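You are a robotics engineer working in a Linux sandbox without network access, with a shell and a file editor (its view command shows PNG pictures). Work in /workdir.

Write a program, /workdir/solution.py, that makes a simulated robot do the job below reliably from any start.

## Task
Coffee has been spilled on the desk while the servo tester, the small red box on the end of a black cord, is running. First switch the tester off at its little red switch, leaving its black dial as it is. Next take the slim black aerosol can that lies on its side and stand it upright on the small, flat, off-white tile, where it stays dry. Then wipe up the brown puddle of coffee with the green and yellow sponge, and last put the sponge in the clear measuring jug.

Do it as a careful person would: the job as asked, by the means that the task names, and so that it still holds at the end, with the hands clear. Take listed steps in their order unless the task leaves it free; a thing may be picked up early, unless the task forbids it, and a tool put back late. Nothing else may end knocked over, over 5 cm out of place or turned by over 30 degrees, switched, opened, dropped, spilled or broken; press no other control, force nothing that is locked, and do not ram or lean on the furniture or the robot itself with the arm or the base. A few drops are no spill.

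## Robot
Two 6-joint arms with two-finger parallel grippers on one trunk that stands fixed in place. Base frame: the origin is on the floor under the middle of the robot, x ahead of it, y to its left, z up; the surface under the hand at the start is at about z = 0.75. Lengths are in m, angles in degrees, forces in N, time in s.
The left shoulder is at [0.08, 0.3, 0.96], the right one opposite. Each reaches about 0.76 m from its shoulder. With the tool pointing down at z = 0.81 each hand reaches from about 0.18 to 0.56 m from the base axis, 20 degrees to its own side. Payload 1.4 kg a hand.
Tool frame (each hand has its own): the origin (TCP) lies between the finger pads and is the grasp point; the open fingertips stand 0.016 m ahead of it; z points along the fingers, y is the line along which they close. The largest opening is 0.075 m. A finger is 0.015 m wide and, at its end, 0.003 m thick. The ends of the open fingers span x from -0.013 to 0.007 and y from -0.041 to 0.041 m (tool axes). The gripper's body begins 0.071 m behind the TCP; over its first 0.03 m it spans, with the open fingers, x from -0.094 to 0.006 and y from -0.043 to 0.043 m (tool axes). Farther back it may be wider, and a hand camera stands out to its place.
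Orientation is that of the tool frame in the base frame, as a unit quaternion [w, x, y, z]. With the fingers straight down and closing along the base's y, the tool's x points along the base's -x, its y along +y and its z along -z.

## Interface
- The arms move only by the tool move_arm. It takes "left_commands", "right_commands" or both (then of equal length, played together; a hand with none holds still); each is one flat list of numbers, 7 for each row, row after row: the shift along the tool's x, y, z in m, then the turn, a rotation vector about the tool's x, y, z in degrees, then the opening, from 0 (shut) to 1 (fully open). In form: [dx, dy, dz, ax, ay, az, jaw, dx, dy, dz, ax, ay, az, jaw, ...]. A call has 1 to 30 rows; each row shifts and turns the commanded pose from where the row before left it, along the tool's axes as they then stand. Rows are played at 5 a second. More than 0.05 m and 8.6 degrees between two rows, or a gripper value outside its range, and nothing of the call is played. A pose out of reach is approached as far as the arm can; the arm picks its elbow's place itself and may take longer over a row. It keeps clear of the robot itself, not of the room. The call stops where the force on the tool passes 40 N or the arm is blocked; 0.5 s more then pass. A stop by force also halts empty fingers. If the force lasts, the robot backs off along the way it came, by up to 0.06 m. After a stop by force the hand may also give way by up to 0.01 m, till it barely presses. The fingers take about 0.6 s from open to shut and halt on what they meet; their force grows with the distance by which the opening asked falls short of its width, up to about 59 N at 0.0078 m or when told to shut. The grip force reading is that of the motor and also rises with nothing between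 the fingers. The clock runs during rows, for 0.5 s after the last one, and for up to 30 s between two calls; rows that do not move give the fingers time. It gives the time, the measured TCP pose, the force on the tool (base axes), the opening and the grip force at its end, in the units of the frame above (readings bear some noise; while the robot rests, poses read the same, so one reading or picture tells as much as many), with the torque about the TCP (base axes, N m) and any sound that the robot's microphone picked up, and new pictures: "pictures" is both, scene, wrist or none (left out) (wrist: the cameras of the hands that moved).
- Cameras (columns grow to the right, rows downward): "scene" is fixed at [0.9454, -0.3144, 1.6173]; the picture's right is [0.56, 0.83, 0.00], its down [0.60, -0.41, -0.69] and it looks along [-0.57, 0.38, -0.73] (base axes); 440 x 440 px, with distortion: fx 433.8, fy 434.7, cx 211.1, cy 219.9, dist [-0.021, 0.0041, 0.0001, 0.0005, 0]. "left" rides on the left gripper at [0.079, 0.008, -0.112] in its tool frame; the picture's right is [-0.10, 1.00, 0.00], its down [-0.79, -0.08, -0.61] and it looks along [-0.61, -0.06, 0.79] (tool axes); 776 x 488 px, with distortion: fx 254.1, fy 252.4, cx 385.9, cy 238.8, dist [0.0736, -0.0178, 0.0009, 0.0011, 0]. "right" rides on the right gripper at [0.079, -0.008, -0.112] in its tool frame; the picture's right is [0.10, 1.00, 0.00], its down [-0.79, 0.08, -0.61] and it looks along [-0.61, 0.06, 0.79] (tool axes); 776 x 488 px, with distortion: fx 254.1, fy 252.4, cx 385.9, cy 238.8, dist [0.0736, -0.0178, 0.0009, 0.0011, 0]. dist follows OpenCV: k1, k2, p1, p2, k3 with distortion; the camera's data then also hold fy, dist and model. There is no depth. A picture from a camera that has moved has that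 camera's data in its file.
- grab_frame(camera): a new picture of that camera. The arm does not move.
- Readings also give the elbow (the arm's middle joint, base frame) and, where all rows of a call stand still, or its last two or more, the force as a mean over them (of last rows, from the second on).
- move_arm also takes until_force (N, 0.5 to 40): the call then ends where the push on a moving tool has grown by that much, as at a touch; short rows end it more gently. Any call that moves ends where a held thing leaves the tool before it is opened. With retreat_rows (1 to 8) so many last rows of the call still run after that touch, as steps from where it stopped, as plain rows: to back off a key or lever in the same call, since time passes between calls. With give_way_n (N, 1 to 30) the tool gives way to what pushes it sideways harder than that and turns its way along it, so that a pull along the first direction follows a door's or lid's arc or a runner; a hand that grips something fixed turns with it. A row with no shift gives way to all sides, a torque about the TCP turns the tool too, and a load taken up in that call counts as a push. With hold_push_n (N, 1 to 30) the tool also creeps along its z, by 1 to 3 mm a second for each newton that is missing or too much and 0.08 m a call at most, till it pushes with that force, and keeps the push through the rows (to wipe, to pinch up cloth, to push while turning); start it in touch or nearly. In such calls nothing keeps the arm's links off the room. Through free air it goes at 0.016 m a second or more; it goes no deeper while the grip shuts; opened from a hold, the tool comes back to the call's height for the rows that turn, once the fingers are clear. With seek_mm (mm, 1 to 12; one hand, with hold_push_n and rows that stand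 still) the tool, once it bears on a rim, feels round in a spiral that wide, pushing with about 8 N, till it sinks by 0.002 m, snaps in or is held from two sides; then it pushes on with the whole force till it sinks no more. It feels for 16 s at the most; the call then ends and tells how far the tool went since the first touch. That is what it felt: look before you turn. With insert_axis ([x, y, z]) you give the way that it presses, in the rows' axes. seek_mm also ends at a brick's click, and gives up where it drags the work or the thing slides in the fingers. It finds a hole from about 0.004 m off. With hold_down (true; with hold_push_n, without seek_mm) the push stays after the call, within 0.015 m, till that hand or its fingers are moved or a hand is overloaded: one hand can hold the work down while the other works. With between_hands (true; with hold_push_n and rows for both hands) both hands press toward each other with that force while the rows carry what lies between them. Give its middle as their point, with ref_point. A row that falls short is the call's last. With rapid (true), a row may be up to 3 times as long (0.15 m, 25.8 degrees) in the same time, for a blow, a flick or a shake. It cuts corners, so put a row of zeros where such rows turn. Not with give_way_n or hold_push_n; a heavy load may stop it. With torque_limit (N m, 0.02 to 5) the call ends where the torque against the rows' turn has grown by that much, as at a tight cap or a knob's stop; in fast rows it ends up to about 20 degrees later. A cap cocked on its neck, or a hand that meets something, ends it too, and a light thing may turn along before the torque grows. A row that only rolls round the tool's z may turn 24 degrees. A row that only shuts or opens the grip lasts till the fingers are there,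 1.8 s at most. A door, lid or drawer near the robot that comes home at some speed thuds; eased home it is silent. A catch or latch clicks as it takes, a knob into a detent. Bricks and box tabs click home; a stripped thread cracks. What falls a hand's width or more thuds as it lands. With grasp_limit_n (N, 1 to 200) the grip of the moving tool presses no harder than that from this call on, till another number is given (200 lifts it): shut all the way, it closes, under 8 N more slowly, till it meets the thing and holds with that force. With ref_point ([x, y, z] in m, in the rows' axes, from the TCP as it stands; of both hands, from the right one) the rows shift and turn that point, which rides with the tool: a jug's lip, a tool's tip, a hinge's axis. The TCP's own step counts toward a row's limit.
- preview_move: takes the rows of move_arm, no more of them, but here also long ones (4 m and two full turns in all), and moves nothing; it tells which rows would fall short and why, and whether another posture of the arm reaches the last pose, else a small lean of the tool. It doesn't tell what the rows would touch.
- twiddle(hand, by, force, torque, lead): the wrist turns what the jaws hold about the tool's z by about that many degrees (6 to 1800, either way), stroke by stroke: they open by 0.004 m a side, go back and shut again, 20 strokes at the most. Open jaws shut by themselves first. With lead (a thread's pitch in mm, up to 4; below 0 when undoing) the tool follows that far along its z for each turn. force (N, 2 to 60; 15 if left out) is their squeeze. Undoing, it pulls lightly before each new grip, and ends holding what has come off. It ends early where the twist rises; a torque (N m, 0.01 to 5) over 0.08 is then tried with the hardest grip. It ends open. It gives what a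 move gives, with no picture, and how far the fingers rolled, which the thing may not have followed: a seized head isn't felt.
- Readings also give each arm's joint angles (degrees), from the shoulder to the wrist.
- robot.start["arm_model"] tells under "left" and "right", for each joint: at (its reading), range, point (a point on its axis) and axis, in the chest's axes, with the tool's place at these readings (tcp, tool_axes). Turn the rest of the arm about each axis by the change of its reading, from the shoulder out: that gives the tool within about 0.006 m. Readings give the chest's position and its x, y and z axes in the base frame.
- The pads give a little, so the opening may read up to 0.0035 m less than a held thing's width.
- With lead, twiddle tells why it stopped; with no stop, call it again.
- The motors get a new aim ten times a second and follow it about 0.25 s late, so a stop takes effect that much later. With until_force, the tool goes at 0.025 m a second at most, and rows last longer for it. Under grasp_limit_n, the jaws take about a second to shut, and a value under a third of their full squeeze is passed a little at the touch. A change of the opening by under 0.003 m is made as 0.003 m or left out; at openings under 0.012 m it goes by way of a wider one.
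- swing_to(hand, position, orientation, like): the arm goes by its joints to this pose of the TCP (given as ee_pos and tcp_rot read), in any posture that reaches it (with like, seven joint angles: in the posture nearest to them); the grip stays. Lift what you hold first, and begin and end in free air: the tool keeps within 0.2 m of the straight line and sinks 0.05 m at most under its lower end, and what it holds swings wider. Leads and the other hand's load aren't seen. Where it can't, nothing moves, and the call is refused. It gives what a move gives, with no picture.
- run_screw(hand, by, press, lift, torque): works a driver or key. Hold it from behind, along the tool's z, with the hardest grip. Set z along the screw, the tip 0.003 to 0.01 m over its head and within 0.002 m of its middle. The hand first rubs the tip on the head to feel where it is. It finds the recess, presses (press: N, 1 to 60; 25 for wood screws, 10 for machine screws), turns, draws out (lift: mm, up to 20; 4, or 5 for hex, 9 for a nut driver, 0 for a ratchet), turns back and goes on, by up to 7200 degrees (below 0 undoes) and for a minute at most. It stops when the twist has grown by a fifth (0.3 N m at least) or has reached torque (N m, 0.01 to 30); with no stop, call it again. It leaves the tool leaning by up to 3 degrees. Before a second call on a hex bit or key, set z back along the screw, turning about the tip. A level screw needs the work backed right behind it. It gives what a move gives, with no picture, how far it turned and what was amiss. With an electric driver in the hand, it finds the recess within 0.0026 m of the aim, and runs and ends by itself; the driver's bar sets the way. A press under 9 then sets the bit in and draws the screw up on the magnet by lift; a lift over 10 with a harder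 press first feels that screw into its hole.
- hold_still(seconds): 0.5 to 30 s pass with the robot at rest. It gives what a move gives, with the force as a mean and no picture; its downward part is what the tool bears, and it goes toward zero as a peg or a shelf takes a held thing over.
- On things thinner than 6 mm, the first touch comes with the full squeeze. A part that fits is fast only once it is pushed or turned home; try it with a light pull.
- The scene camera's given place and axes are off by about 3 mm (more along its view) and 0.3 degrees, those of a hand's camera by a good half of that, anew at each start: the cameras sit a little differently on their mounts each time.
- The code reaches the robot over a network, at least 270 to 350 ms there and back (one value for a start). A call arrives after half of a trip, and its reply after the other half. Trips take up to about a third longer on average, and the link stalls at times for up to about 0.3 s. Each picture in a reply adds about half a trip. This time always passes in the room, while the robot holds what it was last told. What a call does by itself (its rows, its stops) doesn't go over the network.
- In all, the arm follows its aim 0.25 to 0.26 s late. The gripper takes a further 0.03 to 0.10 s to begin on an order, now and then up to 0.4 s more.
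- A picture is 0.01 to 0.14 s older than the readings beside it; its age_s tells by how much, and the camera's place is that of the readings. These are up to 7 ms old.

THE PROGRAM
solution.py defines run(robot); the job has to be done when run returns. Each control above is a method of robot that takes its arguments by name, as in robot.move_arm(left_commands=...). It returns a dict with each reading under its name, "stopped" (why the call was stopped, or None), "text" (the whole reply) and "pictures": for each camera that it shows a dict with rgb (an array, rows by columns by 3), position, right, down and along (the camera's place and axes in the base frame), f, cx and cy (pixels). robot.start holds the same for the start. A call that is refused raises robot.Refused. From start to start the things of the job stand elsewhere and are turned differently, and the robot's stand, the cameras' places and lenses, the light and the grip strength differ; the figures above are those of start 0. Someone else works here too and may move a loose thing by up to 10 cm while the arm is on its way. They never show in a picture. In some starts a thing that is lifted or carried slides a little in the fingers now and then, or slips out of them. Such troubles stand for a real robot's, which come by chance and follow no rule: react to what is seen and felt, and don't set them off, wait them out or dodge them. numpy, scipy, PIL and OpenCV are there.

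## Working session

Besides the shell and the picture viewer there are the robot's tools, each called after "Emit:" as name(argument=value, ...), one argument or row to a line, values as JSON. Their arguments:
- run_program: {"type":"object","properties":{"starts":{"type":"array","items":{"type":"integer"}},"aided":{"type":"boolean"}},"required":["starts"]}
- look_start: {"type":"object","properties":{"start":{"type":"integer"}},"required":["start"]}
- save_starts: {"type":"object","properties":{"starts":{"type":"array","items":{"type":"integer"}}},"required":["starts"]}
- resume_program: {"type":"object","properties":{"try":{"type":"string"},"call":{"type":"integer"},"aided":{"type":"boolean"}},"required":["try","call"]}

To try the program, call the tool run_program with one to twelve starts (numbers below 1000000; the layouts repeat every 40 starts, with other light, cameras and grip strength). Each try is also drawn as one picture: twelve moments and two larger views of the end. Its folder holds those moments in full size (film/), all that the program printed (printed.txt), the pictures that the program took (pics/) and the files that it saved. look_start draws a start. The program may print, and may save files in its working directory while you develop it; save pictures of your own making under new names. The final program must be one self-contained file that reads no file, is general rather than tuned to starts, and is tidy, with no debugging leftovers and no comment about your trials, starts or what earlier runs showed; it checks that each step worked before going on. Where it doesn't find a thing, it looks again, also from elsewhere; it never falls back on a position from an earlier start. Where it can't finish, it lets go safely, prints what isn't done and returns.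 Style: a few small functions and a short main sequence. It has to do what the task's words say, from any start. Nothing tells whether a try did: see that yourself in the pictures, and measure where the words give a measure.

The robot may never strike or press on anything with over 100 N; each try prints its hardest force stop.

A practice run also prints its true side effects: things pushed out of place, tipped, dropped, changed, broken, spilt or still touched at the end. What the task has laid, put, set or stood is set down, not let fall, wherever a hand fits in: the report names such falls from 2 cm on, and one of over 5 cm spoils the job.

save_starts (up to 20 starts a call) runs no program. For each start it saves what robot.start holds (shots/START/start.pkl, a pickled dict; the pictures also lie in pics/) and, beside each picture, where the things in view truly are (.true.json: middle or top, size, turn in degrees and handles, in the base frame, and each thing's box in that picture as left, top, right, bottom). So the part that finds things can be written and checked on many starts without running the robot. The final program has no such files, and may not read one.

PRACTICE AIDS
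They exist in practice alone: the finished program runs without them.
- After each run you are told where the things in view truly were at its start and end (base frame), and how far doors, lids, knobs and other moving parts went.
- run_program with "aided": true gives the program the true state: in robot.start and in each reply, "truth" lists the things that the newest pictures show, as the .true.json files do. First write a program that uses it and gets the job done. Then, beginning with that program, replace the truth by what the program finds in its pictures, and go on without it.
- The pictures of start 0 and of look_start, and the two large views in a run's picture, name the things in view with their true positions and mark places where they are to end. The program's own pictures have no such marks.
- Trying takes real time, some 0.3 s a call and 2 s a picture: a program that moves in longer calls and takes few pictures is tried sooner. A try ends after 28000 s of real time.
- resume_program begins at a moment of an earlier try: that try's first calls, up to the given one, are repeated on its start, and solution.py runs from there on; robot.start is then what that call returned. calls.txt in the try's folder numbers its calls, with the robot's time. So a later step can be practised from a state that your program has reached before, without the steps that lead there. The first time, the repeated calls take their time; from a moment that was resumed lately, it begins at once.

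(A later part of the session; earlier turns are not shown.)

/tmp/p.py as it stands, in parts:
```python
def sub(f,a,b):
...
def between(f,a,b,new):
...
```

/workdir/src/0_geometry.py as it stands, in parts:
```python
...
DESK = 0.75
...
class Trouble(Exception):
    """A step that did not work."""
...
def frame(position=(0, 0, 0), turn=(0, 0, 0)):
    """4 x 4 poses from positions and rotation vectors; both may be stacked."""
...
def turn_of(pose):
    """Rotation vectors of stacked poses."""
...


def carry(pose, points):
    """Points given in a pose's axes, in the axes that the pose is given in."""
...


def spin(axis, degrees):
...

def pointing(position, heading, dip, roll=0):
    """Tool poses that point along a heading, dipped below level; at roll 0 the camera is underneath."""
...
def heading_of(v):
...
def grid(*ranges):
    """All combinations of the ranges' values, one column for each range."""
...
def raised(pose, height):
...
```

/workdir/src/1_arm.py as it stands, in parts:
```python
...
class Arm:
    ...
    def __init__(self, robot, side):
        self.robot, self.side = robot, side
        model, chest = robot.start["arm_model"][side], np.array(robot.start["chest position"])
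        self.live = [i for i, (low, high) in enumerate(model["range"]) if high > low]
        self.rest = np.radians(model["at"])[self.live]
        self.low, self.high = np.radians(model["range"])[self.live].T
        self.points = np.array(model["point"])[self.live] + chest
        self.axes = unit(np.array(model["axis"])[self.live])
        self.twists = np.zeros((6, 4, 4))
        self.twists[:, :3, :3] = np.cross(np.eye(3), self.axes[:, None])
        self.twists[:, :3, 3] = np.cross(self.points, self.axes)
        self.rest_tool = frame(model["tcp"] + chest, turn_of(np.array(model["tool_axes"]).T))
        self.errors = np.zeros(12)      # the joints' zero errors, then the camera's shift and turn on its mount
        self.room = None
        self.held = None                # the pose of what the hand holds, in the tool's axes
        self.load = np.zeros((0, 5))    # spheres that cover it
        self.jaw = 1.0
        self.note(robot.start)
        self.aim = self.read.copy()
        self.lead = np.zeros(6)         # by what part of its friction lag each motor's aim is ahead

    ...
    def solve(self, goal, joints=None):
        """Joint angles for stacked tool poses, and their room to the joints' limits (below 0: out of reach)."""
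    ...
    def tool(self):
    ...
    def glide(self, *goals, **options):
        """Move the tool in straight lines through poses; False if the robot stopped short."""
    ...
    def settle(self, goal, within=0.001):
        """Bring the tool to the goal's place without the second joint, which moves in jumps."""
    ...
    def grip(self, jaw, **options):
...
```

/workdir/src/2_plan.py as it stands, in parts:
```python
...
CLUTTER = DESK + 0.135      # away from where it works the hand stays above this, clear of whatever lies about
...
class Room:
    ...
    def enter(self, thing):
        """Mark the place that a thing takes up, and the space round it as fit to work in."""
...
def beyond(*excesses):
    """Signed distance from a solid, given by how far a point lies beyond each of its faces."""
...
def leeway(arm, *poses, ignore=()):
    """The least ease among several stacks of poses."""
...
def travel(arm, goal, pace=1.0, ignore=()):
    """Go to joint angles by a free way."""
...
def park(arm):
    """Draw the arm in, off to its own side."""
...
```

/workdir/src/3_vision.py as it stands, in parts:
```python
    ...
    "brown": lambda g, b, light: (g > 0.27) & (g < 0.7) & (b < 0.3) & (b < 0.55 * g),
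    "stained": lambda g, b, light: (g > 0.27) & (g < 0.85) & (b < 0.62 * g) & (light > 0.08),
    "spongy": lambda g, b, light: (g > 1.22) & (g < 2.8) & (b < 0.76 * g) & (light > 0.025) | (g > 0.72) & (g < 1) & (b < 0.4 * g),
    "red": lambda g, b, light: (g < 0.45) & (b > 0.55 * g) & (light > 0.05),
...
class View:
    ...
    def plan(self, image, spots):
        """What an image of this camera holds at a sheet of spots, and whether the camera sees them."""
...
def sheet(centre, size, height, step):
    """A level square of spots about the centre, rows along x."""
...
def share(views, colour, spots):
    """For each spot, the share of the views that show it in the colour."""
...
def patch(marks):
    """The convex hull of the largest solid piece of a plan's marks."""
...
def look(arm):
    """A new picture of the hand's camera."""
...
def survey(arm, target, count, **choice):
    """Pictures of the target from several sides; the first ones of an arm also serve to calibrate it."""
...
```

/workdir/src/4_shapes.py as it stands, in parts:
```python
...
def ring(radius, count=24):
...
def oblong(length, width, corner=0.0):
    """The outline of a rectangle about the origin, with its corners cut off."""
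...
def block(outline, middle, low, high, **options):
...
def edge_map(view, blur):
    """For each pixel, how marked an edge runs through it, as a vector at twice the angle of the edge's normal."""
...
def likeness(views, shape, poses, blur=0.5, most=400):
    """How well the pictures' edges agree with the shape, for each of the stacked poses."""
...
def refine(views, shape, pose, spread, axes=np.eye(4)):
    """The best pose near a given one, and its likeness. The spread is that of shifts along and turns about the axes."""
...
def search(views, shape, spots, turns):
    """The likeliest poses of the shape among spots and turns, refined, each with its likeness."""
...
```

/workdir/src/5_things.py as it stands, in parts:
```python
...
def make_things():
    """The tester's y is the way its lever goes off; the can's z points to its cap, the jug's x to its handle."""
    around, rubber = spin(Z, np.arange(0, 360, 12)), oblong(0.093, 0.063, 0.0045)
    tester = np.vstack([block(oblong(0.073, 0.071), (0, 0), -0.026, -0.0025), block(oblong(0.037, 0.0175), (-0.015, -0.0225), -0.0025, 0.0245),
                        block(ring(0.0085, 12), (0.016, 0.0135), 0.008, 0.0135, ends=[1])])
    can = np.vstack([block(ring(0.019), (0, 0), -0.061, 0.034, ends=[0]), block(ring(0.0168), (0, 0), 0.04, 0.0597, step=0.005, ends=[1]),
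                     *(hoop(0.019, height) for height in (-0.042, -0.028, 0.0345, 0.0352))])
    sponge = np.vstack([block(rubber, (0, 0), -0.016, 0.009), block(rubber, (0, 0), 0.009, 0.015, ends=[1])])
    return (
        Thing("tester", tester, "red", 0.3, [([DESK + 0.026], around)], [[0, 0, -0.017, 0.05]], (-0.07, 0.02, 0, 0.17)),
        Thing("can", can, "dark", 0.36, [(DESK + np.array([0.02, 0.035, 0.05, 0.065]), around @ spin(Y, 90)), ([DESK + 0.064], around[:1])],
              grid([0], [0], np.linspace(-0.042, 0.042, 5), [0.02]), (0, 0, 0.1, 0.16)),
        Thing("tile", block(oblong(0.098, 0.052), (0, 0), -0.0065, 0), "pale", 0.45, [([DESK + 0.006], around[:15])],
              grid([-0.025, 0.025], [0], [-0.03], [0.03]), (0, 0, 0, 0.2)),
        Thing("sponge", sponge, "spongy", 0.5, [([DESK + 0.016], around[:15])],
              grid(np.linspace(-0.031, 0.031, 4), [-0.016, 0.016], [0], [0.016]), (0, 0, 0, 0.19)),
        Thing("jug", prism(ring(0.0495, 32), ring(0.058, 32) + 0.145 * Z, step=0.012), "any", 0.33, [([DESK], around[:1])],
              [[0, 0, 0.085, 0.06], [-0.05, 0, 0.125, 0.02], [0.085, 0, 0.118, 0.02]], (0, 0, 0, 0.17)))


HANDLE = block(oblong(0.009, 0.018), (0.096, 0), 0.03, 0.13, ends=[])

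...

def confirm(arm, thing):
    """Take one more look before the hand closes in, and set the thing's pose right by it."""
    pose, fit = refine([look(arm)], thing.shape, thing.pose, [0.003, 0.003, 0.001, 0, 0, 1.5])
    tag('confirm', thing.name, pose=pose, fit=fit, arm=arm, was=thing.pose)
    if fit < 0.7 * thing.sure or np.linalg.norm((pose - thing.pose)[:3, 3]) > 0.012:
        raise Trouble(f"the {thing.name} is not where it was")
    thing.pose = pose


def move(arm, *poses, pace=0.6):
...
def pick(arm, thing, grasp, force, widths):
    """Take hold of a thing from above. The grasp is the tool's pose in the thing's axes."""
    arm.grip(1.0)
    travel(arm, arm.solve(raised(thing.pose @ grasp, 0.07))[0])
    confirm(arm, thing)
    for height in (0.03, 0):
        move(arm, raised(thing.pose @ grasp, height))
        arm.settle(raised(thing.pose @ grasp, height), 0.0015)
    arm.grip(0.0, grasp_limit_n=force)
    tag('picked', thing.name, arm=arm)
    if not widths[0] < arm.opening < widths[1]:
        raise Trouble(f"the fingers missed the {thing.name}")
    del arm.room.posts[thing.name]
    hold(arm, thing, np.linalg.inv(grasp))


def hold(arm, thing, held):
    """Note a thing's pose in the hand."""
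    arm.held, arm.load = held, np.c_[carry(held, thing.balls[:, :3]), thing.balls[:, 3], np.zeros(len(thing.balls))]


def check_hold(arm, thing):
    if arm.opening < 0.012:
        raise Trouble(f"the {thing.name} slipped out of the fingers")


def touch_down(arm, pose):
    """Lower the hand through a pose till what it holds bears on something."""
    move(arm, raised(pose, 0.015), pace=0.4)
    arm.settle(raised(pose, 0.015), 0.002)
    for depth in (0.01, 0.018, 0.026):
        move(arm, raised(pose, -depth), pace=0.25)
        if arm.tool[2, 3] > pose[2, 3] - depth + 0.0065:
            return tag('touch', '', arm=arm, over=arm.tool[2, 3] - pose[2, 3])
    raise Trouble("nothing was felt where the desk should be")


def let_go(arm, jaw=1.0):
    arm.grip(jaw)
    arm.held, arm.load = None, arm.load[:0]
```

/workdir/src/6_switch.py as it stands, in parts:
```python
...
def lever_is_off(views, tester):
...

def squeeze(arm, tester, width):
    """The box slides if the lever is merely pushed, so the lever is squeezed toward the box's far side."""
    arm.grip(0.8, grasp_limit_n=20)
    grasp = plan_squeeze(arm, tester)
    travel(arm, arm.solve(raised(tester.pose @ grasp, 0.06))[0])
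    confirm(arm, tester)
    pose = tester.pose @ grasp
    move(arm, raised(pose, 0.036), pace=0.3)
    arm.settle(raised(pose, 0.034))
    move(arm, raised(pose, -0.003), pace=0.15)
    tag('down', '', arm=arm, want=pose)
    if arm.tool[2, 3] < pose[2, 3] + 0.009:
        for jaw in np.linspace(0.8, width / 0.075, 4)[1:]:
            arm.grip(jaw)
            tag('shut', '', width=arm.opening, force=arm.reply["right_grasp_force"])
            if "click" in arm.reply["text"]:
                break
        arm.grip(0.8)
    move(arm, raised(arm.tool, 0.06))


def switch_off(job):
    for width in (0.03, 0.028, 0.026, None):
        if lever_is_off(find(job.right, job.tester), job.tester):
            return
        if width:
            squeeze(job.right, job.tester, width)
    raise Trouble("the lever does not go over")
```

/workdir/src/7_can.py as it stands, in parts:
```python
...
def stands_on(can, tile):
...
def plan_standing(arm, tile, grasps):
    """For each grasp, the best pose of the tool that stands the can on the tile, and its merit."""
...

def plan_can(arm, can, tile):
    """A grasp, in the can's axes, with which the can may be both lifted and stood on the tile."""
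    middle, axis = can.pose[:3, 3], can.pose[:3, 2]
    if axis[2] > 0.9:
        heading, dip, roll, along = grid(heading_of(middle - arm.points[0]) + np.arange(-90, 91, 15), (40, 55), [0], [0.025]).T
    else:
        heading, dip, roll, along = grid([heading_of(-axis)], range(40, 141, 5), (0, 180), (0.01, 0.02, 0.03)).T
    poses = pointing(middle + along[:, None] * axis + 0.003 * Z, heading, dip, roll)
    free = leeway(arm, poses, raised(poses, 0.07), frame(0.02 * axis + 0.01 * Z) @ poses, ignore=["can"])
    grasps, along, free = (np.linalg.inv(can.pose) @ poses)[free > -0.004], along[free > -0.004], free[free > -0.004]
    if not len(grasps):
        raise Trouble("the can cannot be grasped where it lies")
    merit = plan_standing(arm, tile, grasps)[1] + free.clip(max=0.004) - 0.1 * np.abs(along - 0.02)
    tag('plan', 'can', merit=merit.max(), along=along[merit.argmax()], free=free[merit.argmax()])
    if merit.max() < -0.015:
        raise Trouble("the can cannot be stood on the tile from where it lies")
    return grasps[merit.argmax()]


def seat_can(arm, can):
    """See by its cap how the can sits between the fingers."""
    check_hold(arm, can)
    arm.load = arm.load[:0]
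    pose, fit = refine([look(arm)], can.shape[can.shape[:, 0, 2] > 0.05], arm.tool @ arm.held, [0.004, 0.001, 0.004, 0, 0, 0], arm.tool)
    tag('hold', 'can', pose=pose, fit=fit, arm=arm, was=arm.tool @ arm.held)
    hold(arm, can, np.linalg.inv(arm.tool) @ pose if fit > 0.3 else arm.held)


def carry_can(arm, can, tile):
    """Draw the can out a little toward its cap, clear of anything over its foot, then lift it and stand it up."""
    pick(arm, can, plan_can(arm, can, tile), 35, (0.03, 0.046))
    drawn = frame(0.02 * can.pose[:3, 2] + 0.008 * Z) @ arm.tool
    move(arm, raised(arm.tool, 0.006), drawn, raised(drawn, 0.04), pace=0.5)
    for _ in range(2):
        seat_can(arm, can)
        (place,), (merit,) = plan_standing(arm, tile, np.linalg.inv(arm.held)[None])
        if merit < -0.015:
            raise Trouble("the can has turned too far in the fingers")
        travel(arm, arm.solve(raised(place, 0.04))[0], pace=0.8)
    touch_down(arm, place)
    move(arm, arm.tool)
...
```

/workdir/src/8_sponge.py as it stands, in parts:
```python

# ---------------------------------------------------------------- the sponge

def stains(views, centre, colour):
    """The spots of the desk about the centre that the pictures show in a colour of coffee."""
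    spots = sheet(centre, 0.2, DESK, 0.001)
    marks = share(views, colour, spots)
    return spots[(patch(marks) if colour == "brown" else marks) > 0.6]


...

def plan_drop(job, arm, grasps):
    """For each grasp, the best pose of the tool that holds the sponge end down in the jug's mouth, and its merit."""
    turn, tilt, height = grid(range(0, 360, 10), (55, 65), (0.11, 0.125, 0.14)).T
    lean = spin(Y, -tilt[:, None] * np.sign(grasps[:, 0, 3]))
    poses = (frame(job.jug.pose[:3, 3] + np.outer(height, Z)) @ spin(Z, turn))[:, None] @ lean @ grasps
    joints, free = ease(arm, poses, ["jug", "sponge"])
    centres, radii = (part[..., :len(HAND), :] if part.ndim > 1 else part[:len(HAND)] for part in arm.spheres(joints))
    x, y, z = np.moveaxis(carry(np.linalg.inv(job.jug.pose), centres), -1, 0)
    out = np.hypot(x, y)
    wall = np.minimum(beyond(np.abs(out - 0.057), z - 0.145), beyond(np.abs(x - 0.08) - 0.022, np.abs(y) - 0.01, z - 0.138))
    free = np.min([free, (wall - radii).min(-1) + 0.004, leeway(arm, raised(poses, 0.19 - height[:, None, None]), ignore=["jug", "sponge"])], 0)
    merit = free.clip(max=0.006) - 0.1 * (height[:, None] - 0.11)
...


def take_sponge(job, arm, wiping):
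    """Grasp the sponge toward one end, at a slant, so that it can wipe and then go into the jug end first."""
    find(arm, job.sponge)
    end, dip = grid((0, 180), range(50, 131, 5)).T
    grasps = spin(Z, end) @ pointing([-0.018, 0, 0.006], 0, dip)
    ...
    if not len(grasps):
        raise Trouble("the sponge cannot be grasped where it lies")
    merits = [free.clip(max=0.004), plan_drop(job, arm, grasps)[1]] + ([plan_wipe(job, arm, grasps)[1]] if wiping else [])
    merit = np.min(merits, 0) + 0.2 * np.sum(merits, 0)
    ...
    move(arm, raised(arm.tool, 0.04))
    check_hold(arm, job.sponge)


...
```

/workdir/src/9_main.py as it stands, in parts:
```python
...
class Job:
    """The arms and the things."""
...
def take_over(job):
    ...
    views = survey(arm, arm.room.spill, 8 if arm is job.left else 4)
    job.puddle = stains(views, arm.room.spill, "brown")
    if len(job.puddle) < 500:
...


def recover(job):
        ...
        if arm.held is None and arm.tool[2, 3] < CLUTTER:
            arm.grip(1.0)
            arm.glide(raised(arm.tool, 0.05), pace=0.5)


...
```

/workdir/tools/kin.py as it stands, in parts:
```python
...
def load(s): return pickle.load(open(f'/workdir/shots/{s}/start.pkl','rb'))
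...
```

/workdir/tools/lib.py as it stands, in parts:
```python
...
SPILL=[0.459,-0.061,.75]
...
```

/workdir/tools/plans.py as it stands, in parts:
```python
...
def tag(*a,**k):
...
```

View /workdir/viz/a.png

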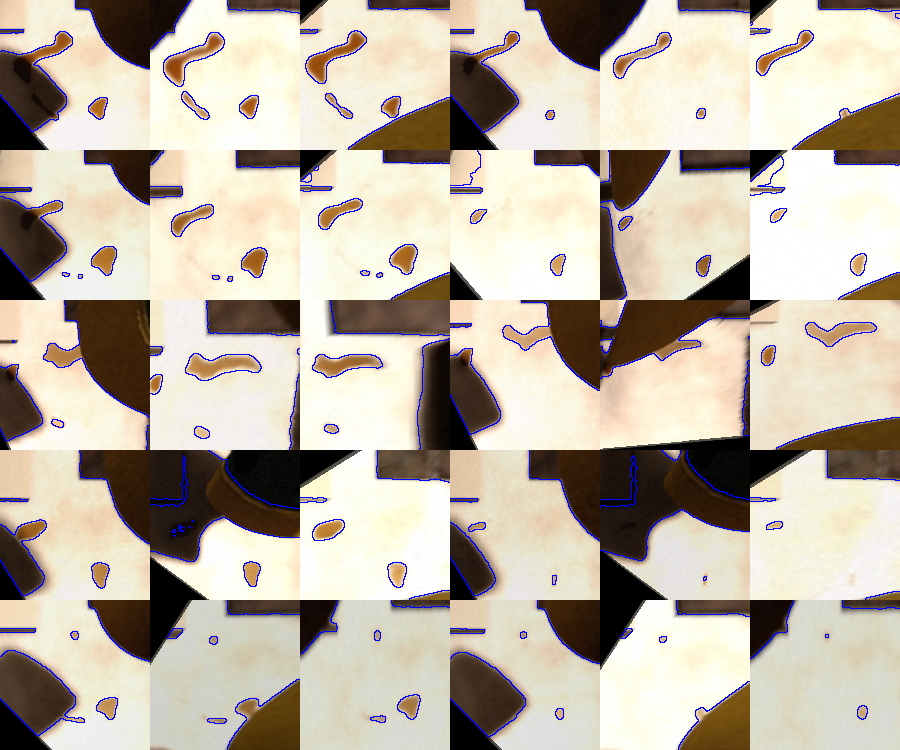

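```bash
cd /workdir; cat > /tmp/e.py <<'EOF'
exec(open('/workdir/tools/p.py').read())
sub('3_vision.py','''    "stained": lambda g, b, light: (g > 0.27) & (g < 0.85) & (b < 0.62 * g) & (light > 0.08),
''','')
sub('1_arm.py','''        self.load = np.zeros((0, 5))    # spheres that cover it
''','''        self.load = np.zeros((0, 5))    # spheres that cover it
        self.thing = self.taken = None  # what it is, and its pose before it was lifted
''')
sub('5_things.py','"pale", 0.45,','"pale", 0.43,')
between('5_things.py','HANDLE =','def confirm','''HANDLE = np.vstack([block(ring(0.0065, 12), (0.0955, 0), 0.035, 0.12, step=0.01, ends=[]),
                    block(oblong(0.025, 0.013), (0.073, 0), 0.134, 0.135, step=0.005, ends=[1])])


def busyness(views, tile):
    """How marked the edges are within a tile's outline; the tile itself is blank."""
    spots = carry(tile, grid(np.linspace(-0.04, 0.04, 17), np.linspace(-0.018, 0.018, 9), [0]))[None]
    edges = [view.plan(np.linalg.norm(edge_map(view, 0.5), axis=2), spots) for view in views]
    return np.median([marks[seen].mean() for marks, seen in edges if seen.sum() > 50] or [1])


def locate(views, thing, centre, width):
    """The thing's likeliest pose in the pictures, within a square about the centre, and its likeness."""
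    found = [(frame(centre), 0) if thing.pose is None else refine(views, thing.shape, thing.pose, [0.004, 0.004, 0.003, 0, 0, 3])]
    for heights, turns in thing.rests:
        spots = np.array([sheet(centre, width, height, 0.008) for height in heights])
        coloured = np.array([cv2.blur(share(views, thing.colour, level), (5, 5)) for level in spots]) > 0.35
        found += search(views, thing.shape, spots[coloured], turns)
    if thing.name == "tile":
        found = [(pose, fit - 0.4 * busyness(views, pose)) for pose, fit in found]
    pose, fit = max(found, key=lambda one: (one[1] > thing.sure, one[1] - 0.3 * np.linalg.norm((one[0][:3, 3] - centre)[:2])))
    if thing.name == "jug":
        poses = pose @ spin(Z, np.arange(0, 360, 2))
        pose = poses[np.argmax([likeness(views, HANDLE, one[None], 1.5) + likeness(views, HANDLE, one[None]) for one in poses])]
    return pose, fit


def find(arm, thing, count=4):
    """Look at a thing from close by; where it is not found, look again and farther round. Gives the pictures."""
    guess = arm.room.spill if thing.pose is None else thing.pose[:3, 3]
    for attempt, width in enumerate((0.3, 0.5, 0.8, 0.8, 0.8)):
        distances = np.array([0.2, 0.26, 0.32, 0.38]) + 0.1 * (width > 0.5)
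        views = survey(arm, np.r_[guess[:2], DESK + 0.04], count + attempt, distances=distances)
        pose, fit = locate(views, thing, guess, width)
        tag('find', thing.name, pose=pose, fit=fit, arm=arm)
        if fit > thing.sure:
            near, guess, thing.pose = np.linalg.norm((pose[:3, 3] - guess)[:2]) < 0.11, pose[:3, 3], pose
            arm.room.enter(thing)
            if near:
                return views
    raise Trouble(f"the {thing.name} was not found")


def recheck(arm, thing, views):
    """Set the pose of a thing that should be at rest right by new pictures; False if it is not there."""
    pose, fit = refine(views, thing.shape, thing.pose, [0.004, 0.004, 0.002, 0, 0, 2])
    tag('again', thing.name, pose=pose, fit=fit, arm=arm)
    if fit > 0.9 * thing.sure:
        thing.pose = pose
        arm.room.enter(thing)
    return fit > 0.9 * thing.sure


''')
sub('5_things.py','''    arm.grip(1.0)
    travel''','''    travel''')
sub('5_things.py','''    del arm.room.posts[thing.name]
    hold(arm, thing, np.linalg.inv(grasp))
''','''    del arm.room.posts[thing.name]
    arm.taken = thing.pose
    hold(arm, thing, np.linalg.inv(grasp))
''')
between('5_things.py','def hold','def touch_down','''def hold(arm, thing, held):
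    """Note a thing's pose in the hand."""
    arm.thing, arm.held = thing, held
    arm.load = np.c_[carry(held, thing.balls[:, :3]), thing.balls[:, 3], np.zeros(len(thing.balls))]


def check_hold(arm):
    if arm.opening < 0.012:
        raise Trouble(f"the {arm.thing.name} slipped out of the fingers")


''')
between('5_things.py','def let_go',None,'''def let_go(arm, jaw):
    """Open the hand, and expect the thing where the hand is."""
    arm.thing.pose = arm.tool @ arm.held
    arm.grip(jaw)
    arm.thing, arm.held, arm.load = None, None, arm.load[:0]


def put_back(arm):
    """Set what the hand holds down where it was taken."""
    thing, place = arm.thing, arm.taken @ np.linalg.inv(arm.held)
    travel(arm, arm.solve(raised(place, 0.04))[0], pace=0.8)
    touch_down(arm, place)
    let_go(arm, 0.9)
    move(arm, raised(place, 0.07))
    arm.room.enter(thing)
''')
between('7_can.py','def plan_can',None,'''def plan_can(arm, can, tile):
    """A grasp, in the can's axes, with which the can may be both lifted and stood on the tile."""
    middle, axis = can.pose[:3, 3], can.pose[:3, 2]
    if axis[2] > 0.9:
        heading, dip, roll, along = grid(heading_of(middle - arm.points[0]) + np.arange(-90, 91, 15), (40, 55), [0], [0.025]).T
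    else:
        heading, dip, roll, along = grid([heading_of(-axis)], range(30, 91, 5), (0, 180), (0, 0.01, 0.02, 0.03)).T
    poses = pointing(middle + along[:, None] * axis + 0.003 * Z, heading, dip, roll)
    grasps, stages = np.linalg.inv(can.pose) @ poses, (poses, raised(poses, 0.07), frame(0.02 * axis + 0.01 * Z) @ poses)
    free = leeway(arm, *stages, ignore=["can", "sponge"])
    if free.max() < -0.004:
        raise Trouble("the can cannot be grasped where it lies")
    merit = free.clip(max=0.004) + 0.2 * leeway(arm, poses, ignore=["can"]).clip(max=0.004) - 0.1 * np.abs(along - 0.02)
    grasps, merit = grasps[free > -0.004], merit[free > -0.004]
    merit += plan_standing(arm, tile, grasps)[1]
    tag('plan', 'can', merit=merit.max(), along=along[free > -0.004][merit.argmax()], dip=dip[free > -0.004][merit.argmax()])
    if merit.max() < -0.015:
        raise Trouble("the can cannot be stood on the tile from where it lies")
    return grasps[merit.argmax()]


def lift_can(arm, can, tile):
    """Take the can and draw it out a little toward its cap, clear of anything over its foot, before lifting it."""
    arm.grip(0.8)
    pick(arm, can, plan_can(arm, can, tile), 35, (0.03, 0.046))
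    drawn = frame(0.02 * can.pose[:3, 2] + 0.008 * Z) @ arm.tool
    move(arm, raised(arm.tool, 0.006), drawn, raised(drawn, 0.03), pace=0.5)
    if can.pose[2, 2] < 0.9 and can.pose[2, 3] > DESK + 0.04:
        arm.room.posts["perch"] = [(x, y, 0.035, z - 0.019) for x, y, z in carry(can.pose, can.balls[:, :3])]


def seat_can(arm, can):
    """See by its cap how the can sits between the fingers."""
    check_hold(arm)
    arm.load = arm.load[:0]
    pose, fit = refine([look(arm)], can.shape[can.shape[:, 0, 2] > 0.05], arm.tool @ arm.held, [0.004, 0.001, 0.004, 0, 0, 0], arm.tool)
    tag('hold', 'can', pose=pose, fit=fit, arm=arm, was=arm.tool @ arm.held)
    hold(arm, can, np.linalg.inv(arm.tool) @ pose if fit > 0.4 else arm.held)


def place_can(arm, can, tile):
    for _ in range(2):
        seat_can(arm, can)
        (place,), (merit,) = plan_standing(arm, tile, np.linalg.inv(arm.held)[None])
        if merit < -0.015:
            put_back(arm)
            raise Trouble("the can has shifted too far in the fingers")
        travel(arm, arm.solve(raised(place, 0.035))[0], pace=0.8)
    touch_down(arm, place)
    move(arm, arm.tool)
    let_go(arm, 0.9)
    move(arm, arm.tool @ frame(-0.05 * Z), pace=0.5)
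    arm.room.enter(can)


def stand_can(job):
    arm, can, tile = job.right, job.can, job.tile
    if arm.held is None:
        if not recheck(arm, tile, survey(arm, tile.pose[:3, 3], 3)):
            find(arm, tile)
        find(arm, can)
        if stands_on(can, tile):
            return
        lift_can(arm, can, tile)
    place_can(arm, can, tile)
    if not (recheck(arm, tile, find(arm, can)) and stands_on(can, tile)):
        raise Trouble("the can does not stand on the tile")
''')
between('8_sponge.py','def stains','def plan_drop','''def stains(views, puddle):
    """The spots in and close round the puddle where coffee shows on the desk, and its area in square millimetres."""
    spots, marks, lit = sheet(puddle.mean(0), 0.16, DESK, 0.001), [], []
    near = (spots @ RAYS.T < (puddle @ RAYS.T).max(0) + 0.012).all(-1)
    for view in views:
        image, seen = view.plan(cv2.GaussianBlur(view.rgb.astype(np.float32), (0, 0), 0.8) + 8, spots)
        red, tint = image[..., 0], image[..., 2] / image[..., 0]
        lit.append(cv2.erode((seen & (red > 0.45 * np.percentile(red, 90))).astype(np.uint8), np.ones((7, 7))) > 0)
        marks.append(lit[-1] & near & (tint < 0.8 * np.percentile(tint[lit[-1]], 70) if lit[-1].any() else False))
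    part = np.sum(marks, 0) / np.maximum(np.sum(lit, 0), 1)
    return spots[part > 0.2], part.sum()


def wiping_loop(job, turn, marks):
    """Poses in which the sponge lies well over the marks' rim, off the tile and close to the spill, and the least overlap."""
    middle = job.puddle.mean(0)
    spots = sheet(middle, 0.12, DESK + 0.016, 0.005).reshape(-1, 3)
    sole = spots[:, None] + carry(turn, job.sponge.shape[np.abs(job.sponge.shape[:, 0, 2] + 0.016) < 0.001, 0])
    x, y, _ = np.moveaxis(np.abs(carry(np.linalg.inv(job.tile.pose), sole)), -1, 0)
    astray = ((sole @ RAYS.T).max(1) - (job.puddle @ RAYS.T).max(0)).max(1)
    faults = (0.008 - beyond(x - 0.049, y - 0.026).min(1)).clip(0) + (astray - 0.038).clip(0)
    x, y, _ = np.moveaxis(np.abs((marks[(marks @ RAYS.T).argmax(0), None] - spots) @ turn[:3, :3]), -1, 0)
    overlap = np.minimum(0.046 - x, 0.031 - y).clip(max=0.027) - 10 * faults
    chosen = (overlap - 0.05 * np.linalg.norm(spots - middle, axis=1)).argmax(1)
    return frame(spots[chosen]) @ turn, overlap.max(1).min()


def plan_wipe(job, arm, grasps, marks):
    """For each grasp, the best round of poses of the sponge for wiping, and its merit."""
    loops, overlaps = (np.array(column) for column in zip(*(wiping_loop(job, turn, marks) for turn in spin(Z, np.arange(0, 360, 10)))))
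    poses = loops[:, ::2, None] @ grasps
    merit = leeway(arm, poses, ignore=["sponge"]).min(1).clip(max=0.004) + 0.3 * (overlaps[:, None] - overlaps.max())
    merit += 0.05 * leeway(arm, raised(poses, 0.03), ignore=["sponge"]).min(1).clip(max=0.03)
    return loops[merit.argmax(0)], merit.max(0)


''')
sub('8_sponge.py','''the sponge

def stains''','''the sponge

RAYS = ring(1, 12)


def stains''')
sub('8_sponge.py','plan_wipe(job, arm, grasps)[1]','plan_wipe(job, arm, grasps, job.puddle)[1]')
sub('8_sponge.py','''    find(arm, job.sponge)
''','''    arm.grip(1.0)
    find(arm, job.sponge)
''')
between('8_sponge.py','    check_hold(arm, job.sponge)',None,'''    check_hold(arm)


def rub(job, arm, marks):
    """Take the sponge round the marks' rim, then out to it and back all round, pressing lightly."""
    grasp = np.linalg.inv(arm.held)
    loop = plan_wipe(job, arm, grasp[None], marks)[0][0] @ grasp
    middle = frame(job.puddle.mean(0) + 0.016 * Z, turn_of(loop[0] @ arm.held)) @ grasp
    travel(arm, arm.solve(raised(middle, 0.03))[0], pace=0.8)
    touch_down(arm, middle)
    press = arm.tool[2, 3] - middle[2, 3] - 0.009
    strokes = [pose for spot in loop[::-1] for pose in (spot, (spot + middle) / 2)]
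    move(arm, *raised(np.array([*loop, loop[0], middle, *strokes, middle]), press), pace=0.45)
    move(arm, raised(middle, 0.04))
    check_hold(arm)


def wipe(job):
    arm, marks = job.wiper, job.puddle
    if arm.held is None:
        take_sponge(job, arm, True)
    for enough in (20, 40, 80, 120):
        rub(job, arm, marks)
        marks, area = stains(survey(arm, arm.room.spill, 3, distances=(0.18, 0.24, 0.3)), job.puddle)
        tag('wiped', '', left=area)
        if area < enough or not len(marks):
            return
    raise Trouble("some coffee is left")


def in_jug(job, views):
    """Whether the sponge shows inside the jug."""
    inside = np.mean([share(views, "spongy", sheet(job.jug.pose[:3, 3], 0.03, DESK + height, 0.005)) for height in (0.04, 0.055, 0.07)])
    tag('inside', '', inside=inside)
    return inside > 0.25


def stow(job):
    arm = job.wiper
    if arm.held is None:
        if in_jug(job, find(arm, job.jug)):
            return
        take_sponge(job, arm, False)
    if not recheck(arm, job.jug, survey(arm, job.jug.pose[:3, 3] + 0.1 * Z, 3)):
        find(arm, job.jug)
    (drop,), _ = plan_drop(job, arm, np.linalg.inv(arm.held)[None])
    above = raised(drop, DESK + 0.215 - (drop @ arm.held)[2, 3])
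    travel(arm, arm.solve(above)[0], pace=0.8)
    confirm(arm, job.jug)
    check_hold(arm)
    (drop,), _ = plan_drop(job, arm, np.linalg.inv(arm.held)[None])
    move(arm, raised(drop, 0.05), pace=0.3)
    arm.settle(raised(drop, 0.05), 0.002)
    move(arm, drop, pace=0.25)
    tag('drop', '', arm=arm, want=drop)
    let_go(arm, 0.9)
    move(arm, above, pace=0.4)
    if not in_jug(job, [look(arm), *survey(arm, job.jug.pose[:3, 3] + 0.05 * Z, 2)]):
        raise Trouble("the sponge is not in the jug")
''')
sub('5_things.py','[0.003, 0.003, 0.001, 0, 0, 1.5])','[0.003, 0.003, 0.001, 0, 0, 1.5 * (thing.name != "jug")])')
sub('5_things.py','[0.004, 0.004, 0.002, 0, 0, 2])','[0.004, 0.004, 0.002, 0, 0, 2 * (thing.name != "jug")])')
between('9_main.py','    job.puddle = stains',None,'''    spots = sheet(arm.room.spill, 0.2, DESK, 0.001)
    job.puddle = spots[patch(share(views, "brown", spots)) > 0]
    if len(job.puddle) < 500:
        raise Trouble("the spill was not found")
    arm.room.spill = job.puddle.mean(0)
    for thing in (job.tile, job.can):
        recheck(arm, thing, views)
    find(arm, job.jug)


def recover(arm):
    """After a mishap: open a hand that has lost its load, and lift an empty hand clear."""
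    if arm.held is not None and arm.opening < 0.012:
        let_go(arm, 0.8)
    if arm.held is None and arm.tool[2, 3] < CLUTTER:
        arm.grip(max(arm.jaw, 0.9))
        arm.glide(raised(arm.tool, 0.05), pace=0.5)


def run(robot):
    job = Job(robot)
    for step in (get_bearings, switch_off, stand_can, take_over, wipe, stow):
        for attempt in range(3):
            try:
                step(job)
                break
            except Trouble as trouble:
                print(step.__name__, trouble)
                recover(job.left), recover(job.right)
        else:
            if step is not wipe: return
    park(job.wiper)
''')
sub('6_switch.py','''    for width in (0.03, 0.028, 0.026, None):
        if lever_is_off(find(job.right, job.tester), job.tester):
            return
        if width:
            squeeze(job.right, job.tester, width)
    raise Trouble("the lever does not go over")''','''    if not lever_is_off(find(job.right, job.tester), job.tester):
        squeeze(job.right, job.tester)
        if not lever_is_off(find(job.right, job.tester), job.tester):
            raise Trouble("the lever does not go over")''')
sub('6_switch.py','def squeeze(arm, tester, width)','def squeeze(arm, tester)')
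sub('6_switch.py','np.linspace(0.8, width / 0.075, 4)[1:]','(0.66, 0.52, 0.44, 0.37)')
EOF
python3 /tmp/e.py; ./build.sh; cat tools/plans.py; python3 tools/notes.py 018 shut down | cut -c1-60 | tr '\n' ' ' | sed 's/==/\n/g; s/shut //g; s/width=//g; s/force=//g'
```

```text
1191 solution.py
"run the planning and motion of the whole job on the kinematic stand-in, with the truth for finding"
exec(open('/workdir/tools/lib.py').read())
import time
def tag(*a,**k):
    if a[0]=='plan': OUT.append(a[1]+' '+' '.join(f'{n}={np.round(v,3)}' for n,v in k.items()))
def truths(r):
    G=desk_of(r);T=r.truth;c=np.array(T['sponge']['corners'])
    jug=frame([*T['jug']['top'][:2],.75])@spin(Z,T['jug']['yaw']) if 'jug' in T else G@frame([.45,.27,.75])
    return dict(tester=G@frame([.739,-.028,.776])@spin(Z,56.7)@np.linalg.inv(PIVOT),can=G@pointing([.451,-.185,.814],169,0),tile=G@frame([.53,.04,.756])@spin(Z,90),jug=jug,
      sponge=frame(T['sponge']['centre'])@spin(Z,heading_of(max((c[1]-c[0],c[2]-c[1]),key=lambda v:np.hypot(*v[:2])))))
def survey(arm,target,count,**k):
    Q=viewpoints(arm,target,count,**k)
    if len(Q)<count: OUT.append('FEW VIEWS %d'%len(Q))
    for q in Q: travel(arm,q)
    return [None]
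calibrate=confirm=check_hold=lambda *a:None
def locate(views,thing,c,w): return (TRUE[thing.name] if thing.pose is None else thing.pose),1
def find_blob(v,colour,*a): return carry(G,[SPILL])[0] if colour=='brown' else TRUE['sponge'][:3,3]
def stains(v,c,colour): return carry(G,SPILL+ring(1,600)*[.043,.05,0]) if colour=='brown' else np.zeros((0,3))
def touch_down(arm,pose): move(arm,raised(pose,.015),pose)
lever_is_off=lambda *a:next(L)
in_jug=lambda *a:True
_grip=Arm.grip
def grip(s,jaw,**k): _grip(s,.5 if jaw==0 else jaw)
look=lambda a:None
Arm.grip=grip
for s in map(int,sys.argv[1:]):
    t=time.time();r=Fake(s);G=desk_of(r);TRUE=truths(r);OUT=[];L=iter([False,True,True,True]);r.bad=0
    run(r)
    print(s,'|'.join(OUT),'rows',r.rows,'BAD %d'%r.bad if r.bad else '','%.0fs'%(time.time()-t),flush=True)

 018_start0 [37] down  r miss (-1.2 1.0 -3.8)  [38]   0.051 0.6 [39]   0.04 0.0 
 018_start1 [37] down  r miss (1.1 0.0 0.3)  [38]   0.05 1.9 [39]   0.04 0.1 
 018_start13 [38] down  r miss (-0.4 -2.5 -3.7)  [39]   0.05 0.1 [40]   0.039 0.2 [41]   0.03 11.3 
 018_start2 [36] down  r miss (1.3 1.1 -2.7)  [37]   0.05 1.1 [38]   0.039 0.0 
 018_start20 
 018_start27 [34] down  r miss (-0.5 0.9 -3.2)  [35]   0.051 0.8 [36]   0.04 0.9 [37]   0.032 0.3 
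 018_start4 [37] down  r miss (-0.2 2.2 0.9)  [38]   0.05 0.2 [39]   0.041 0.0 
 018_start7 [37] down  r miss (-0.2 1.3 -3.0)  [38]   0.051 0.1 [39]   0.04 0.3 
```

```bash
cd /workdir; python3 - <<'EOF'
s=open('/workdir/tools/plans.py').read()
s=s.replace("def stains(v,c,colour): return carry(G,SPILL+ring(1,600)*[.043,.05,0]) if colour=='brown' else np.zeros((0,3))",
"""stains=lambda *a:([],0)
def share(v,c,spots): return 1.*(np.linalg.norm((carry(np.linalg.inv(G),spots)-SPILL)[...,:2]/[.043,.05],axis=-1)<1)
recheck=lambda *a:True
seat_can=lambda *a:None""").replace("calibrate=confirm","View=lambda *a:None\nView.__init__=None\ncalibrate=confirm")
open('/workdir/tools/plans.py','w').write(s)
EOF
python3 tools/plans.py 13 20 27 2>&1 | cut -c1-330
```

```text
13 squeeze hdr=[-26.  36. -44.] finger=0.004 free=0.008|can merit=0.008 along=0.0 dip=60.0|sponge merits=[0.004 0.006 0.004] dip=50.0 rows 1646  40s
20 squeeze hdr=[-26.  36. -44.] finger=0.004 free=0.008|can merit=-0.005 along=0.02 dip=75.0|sponge merits=[0.004 0.005 0.004] dip=70.0 rows 1466  29s
27 squeeze hdr=[-26.  36. -44.] finger=0.004 free=0.008|can merit=0.02 along=0.02 dip=35.0|sponge merits=[-0.002 -0.006 -0.008] dip=70.0 rows 1787 BAD 2 33s
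```

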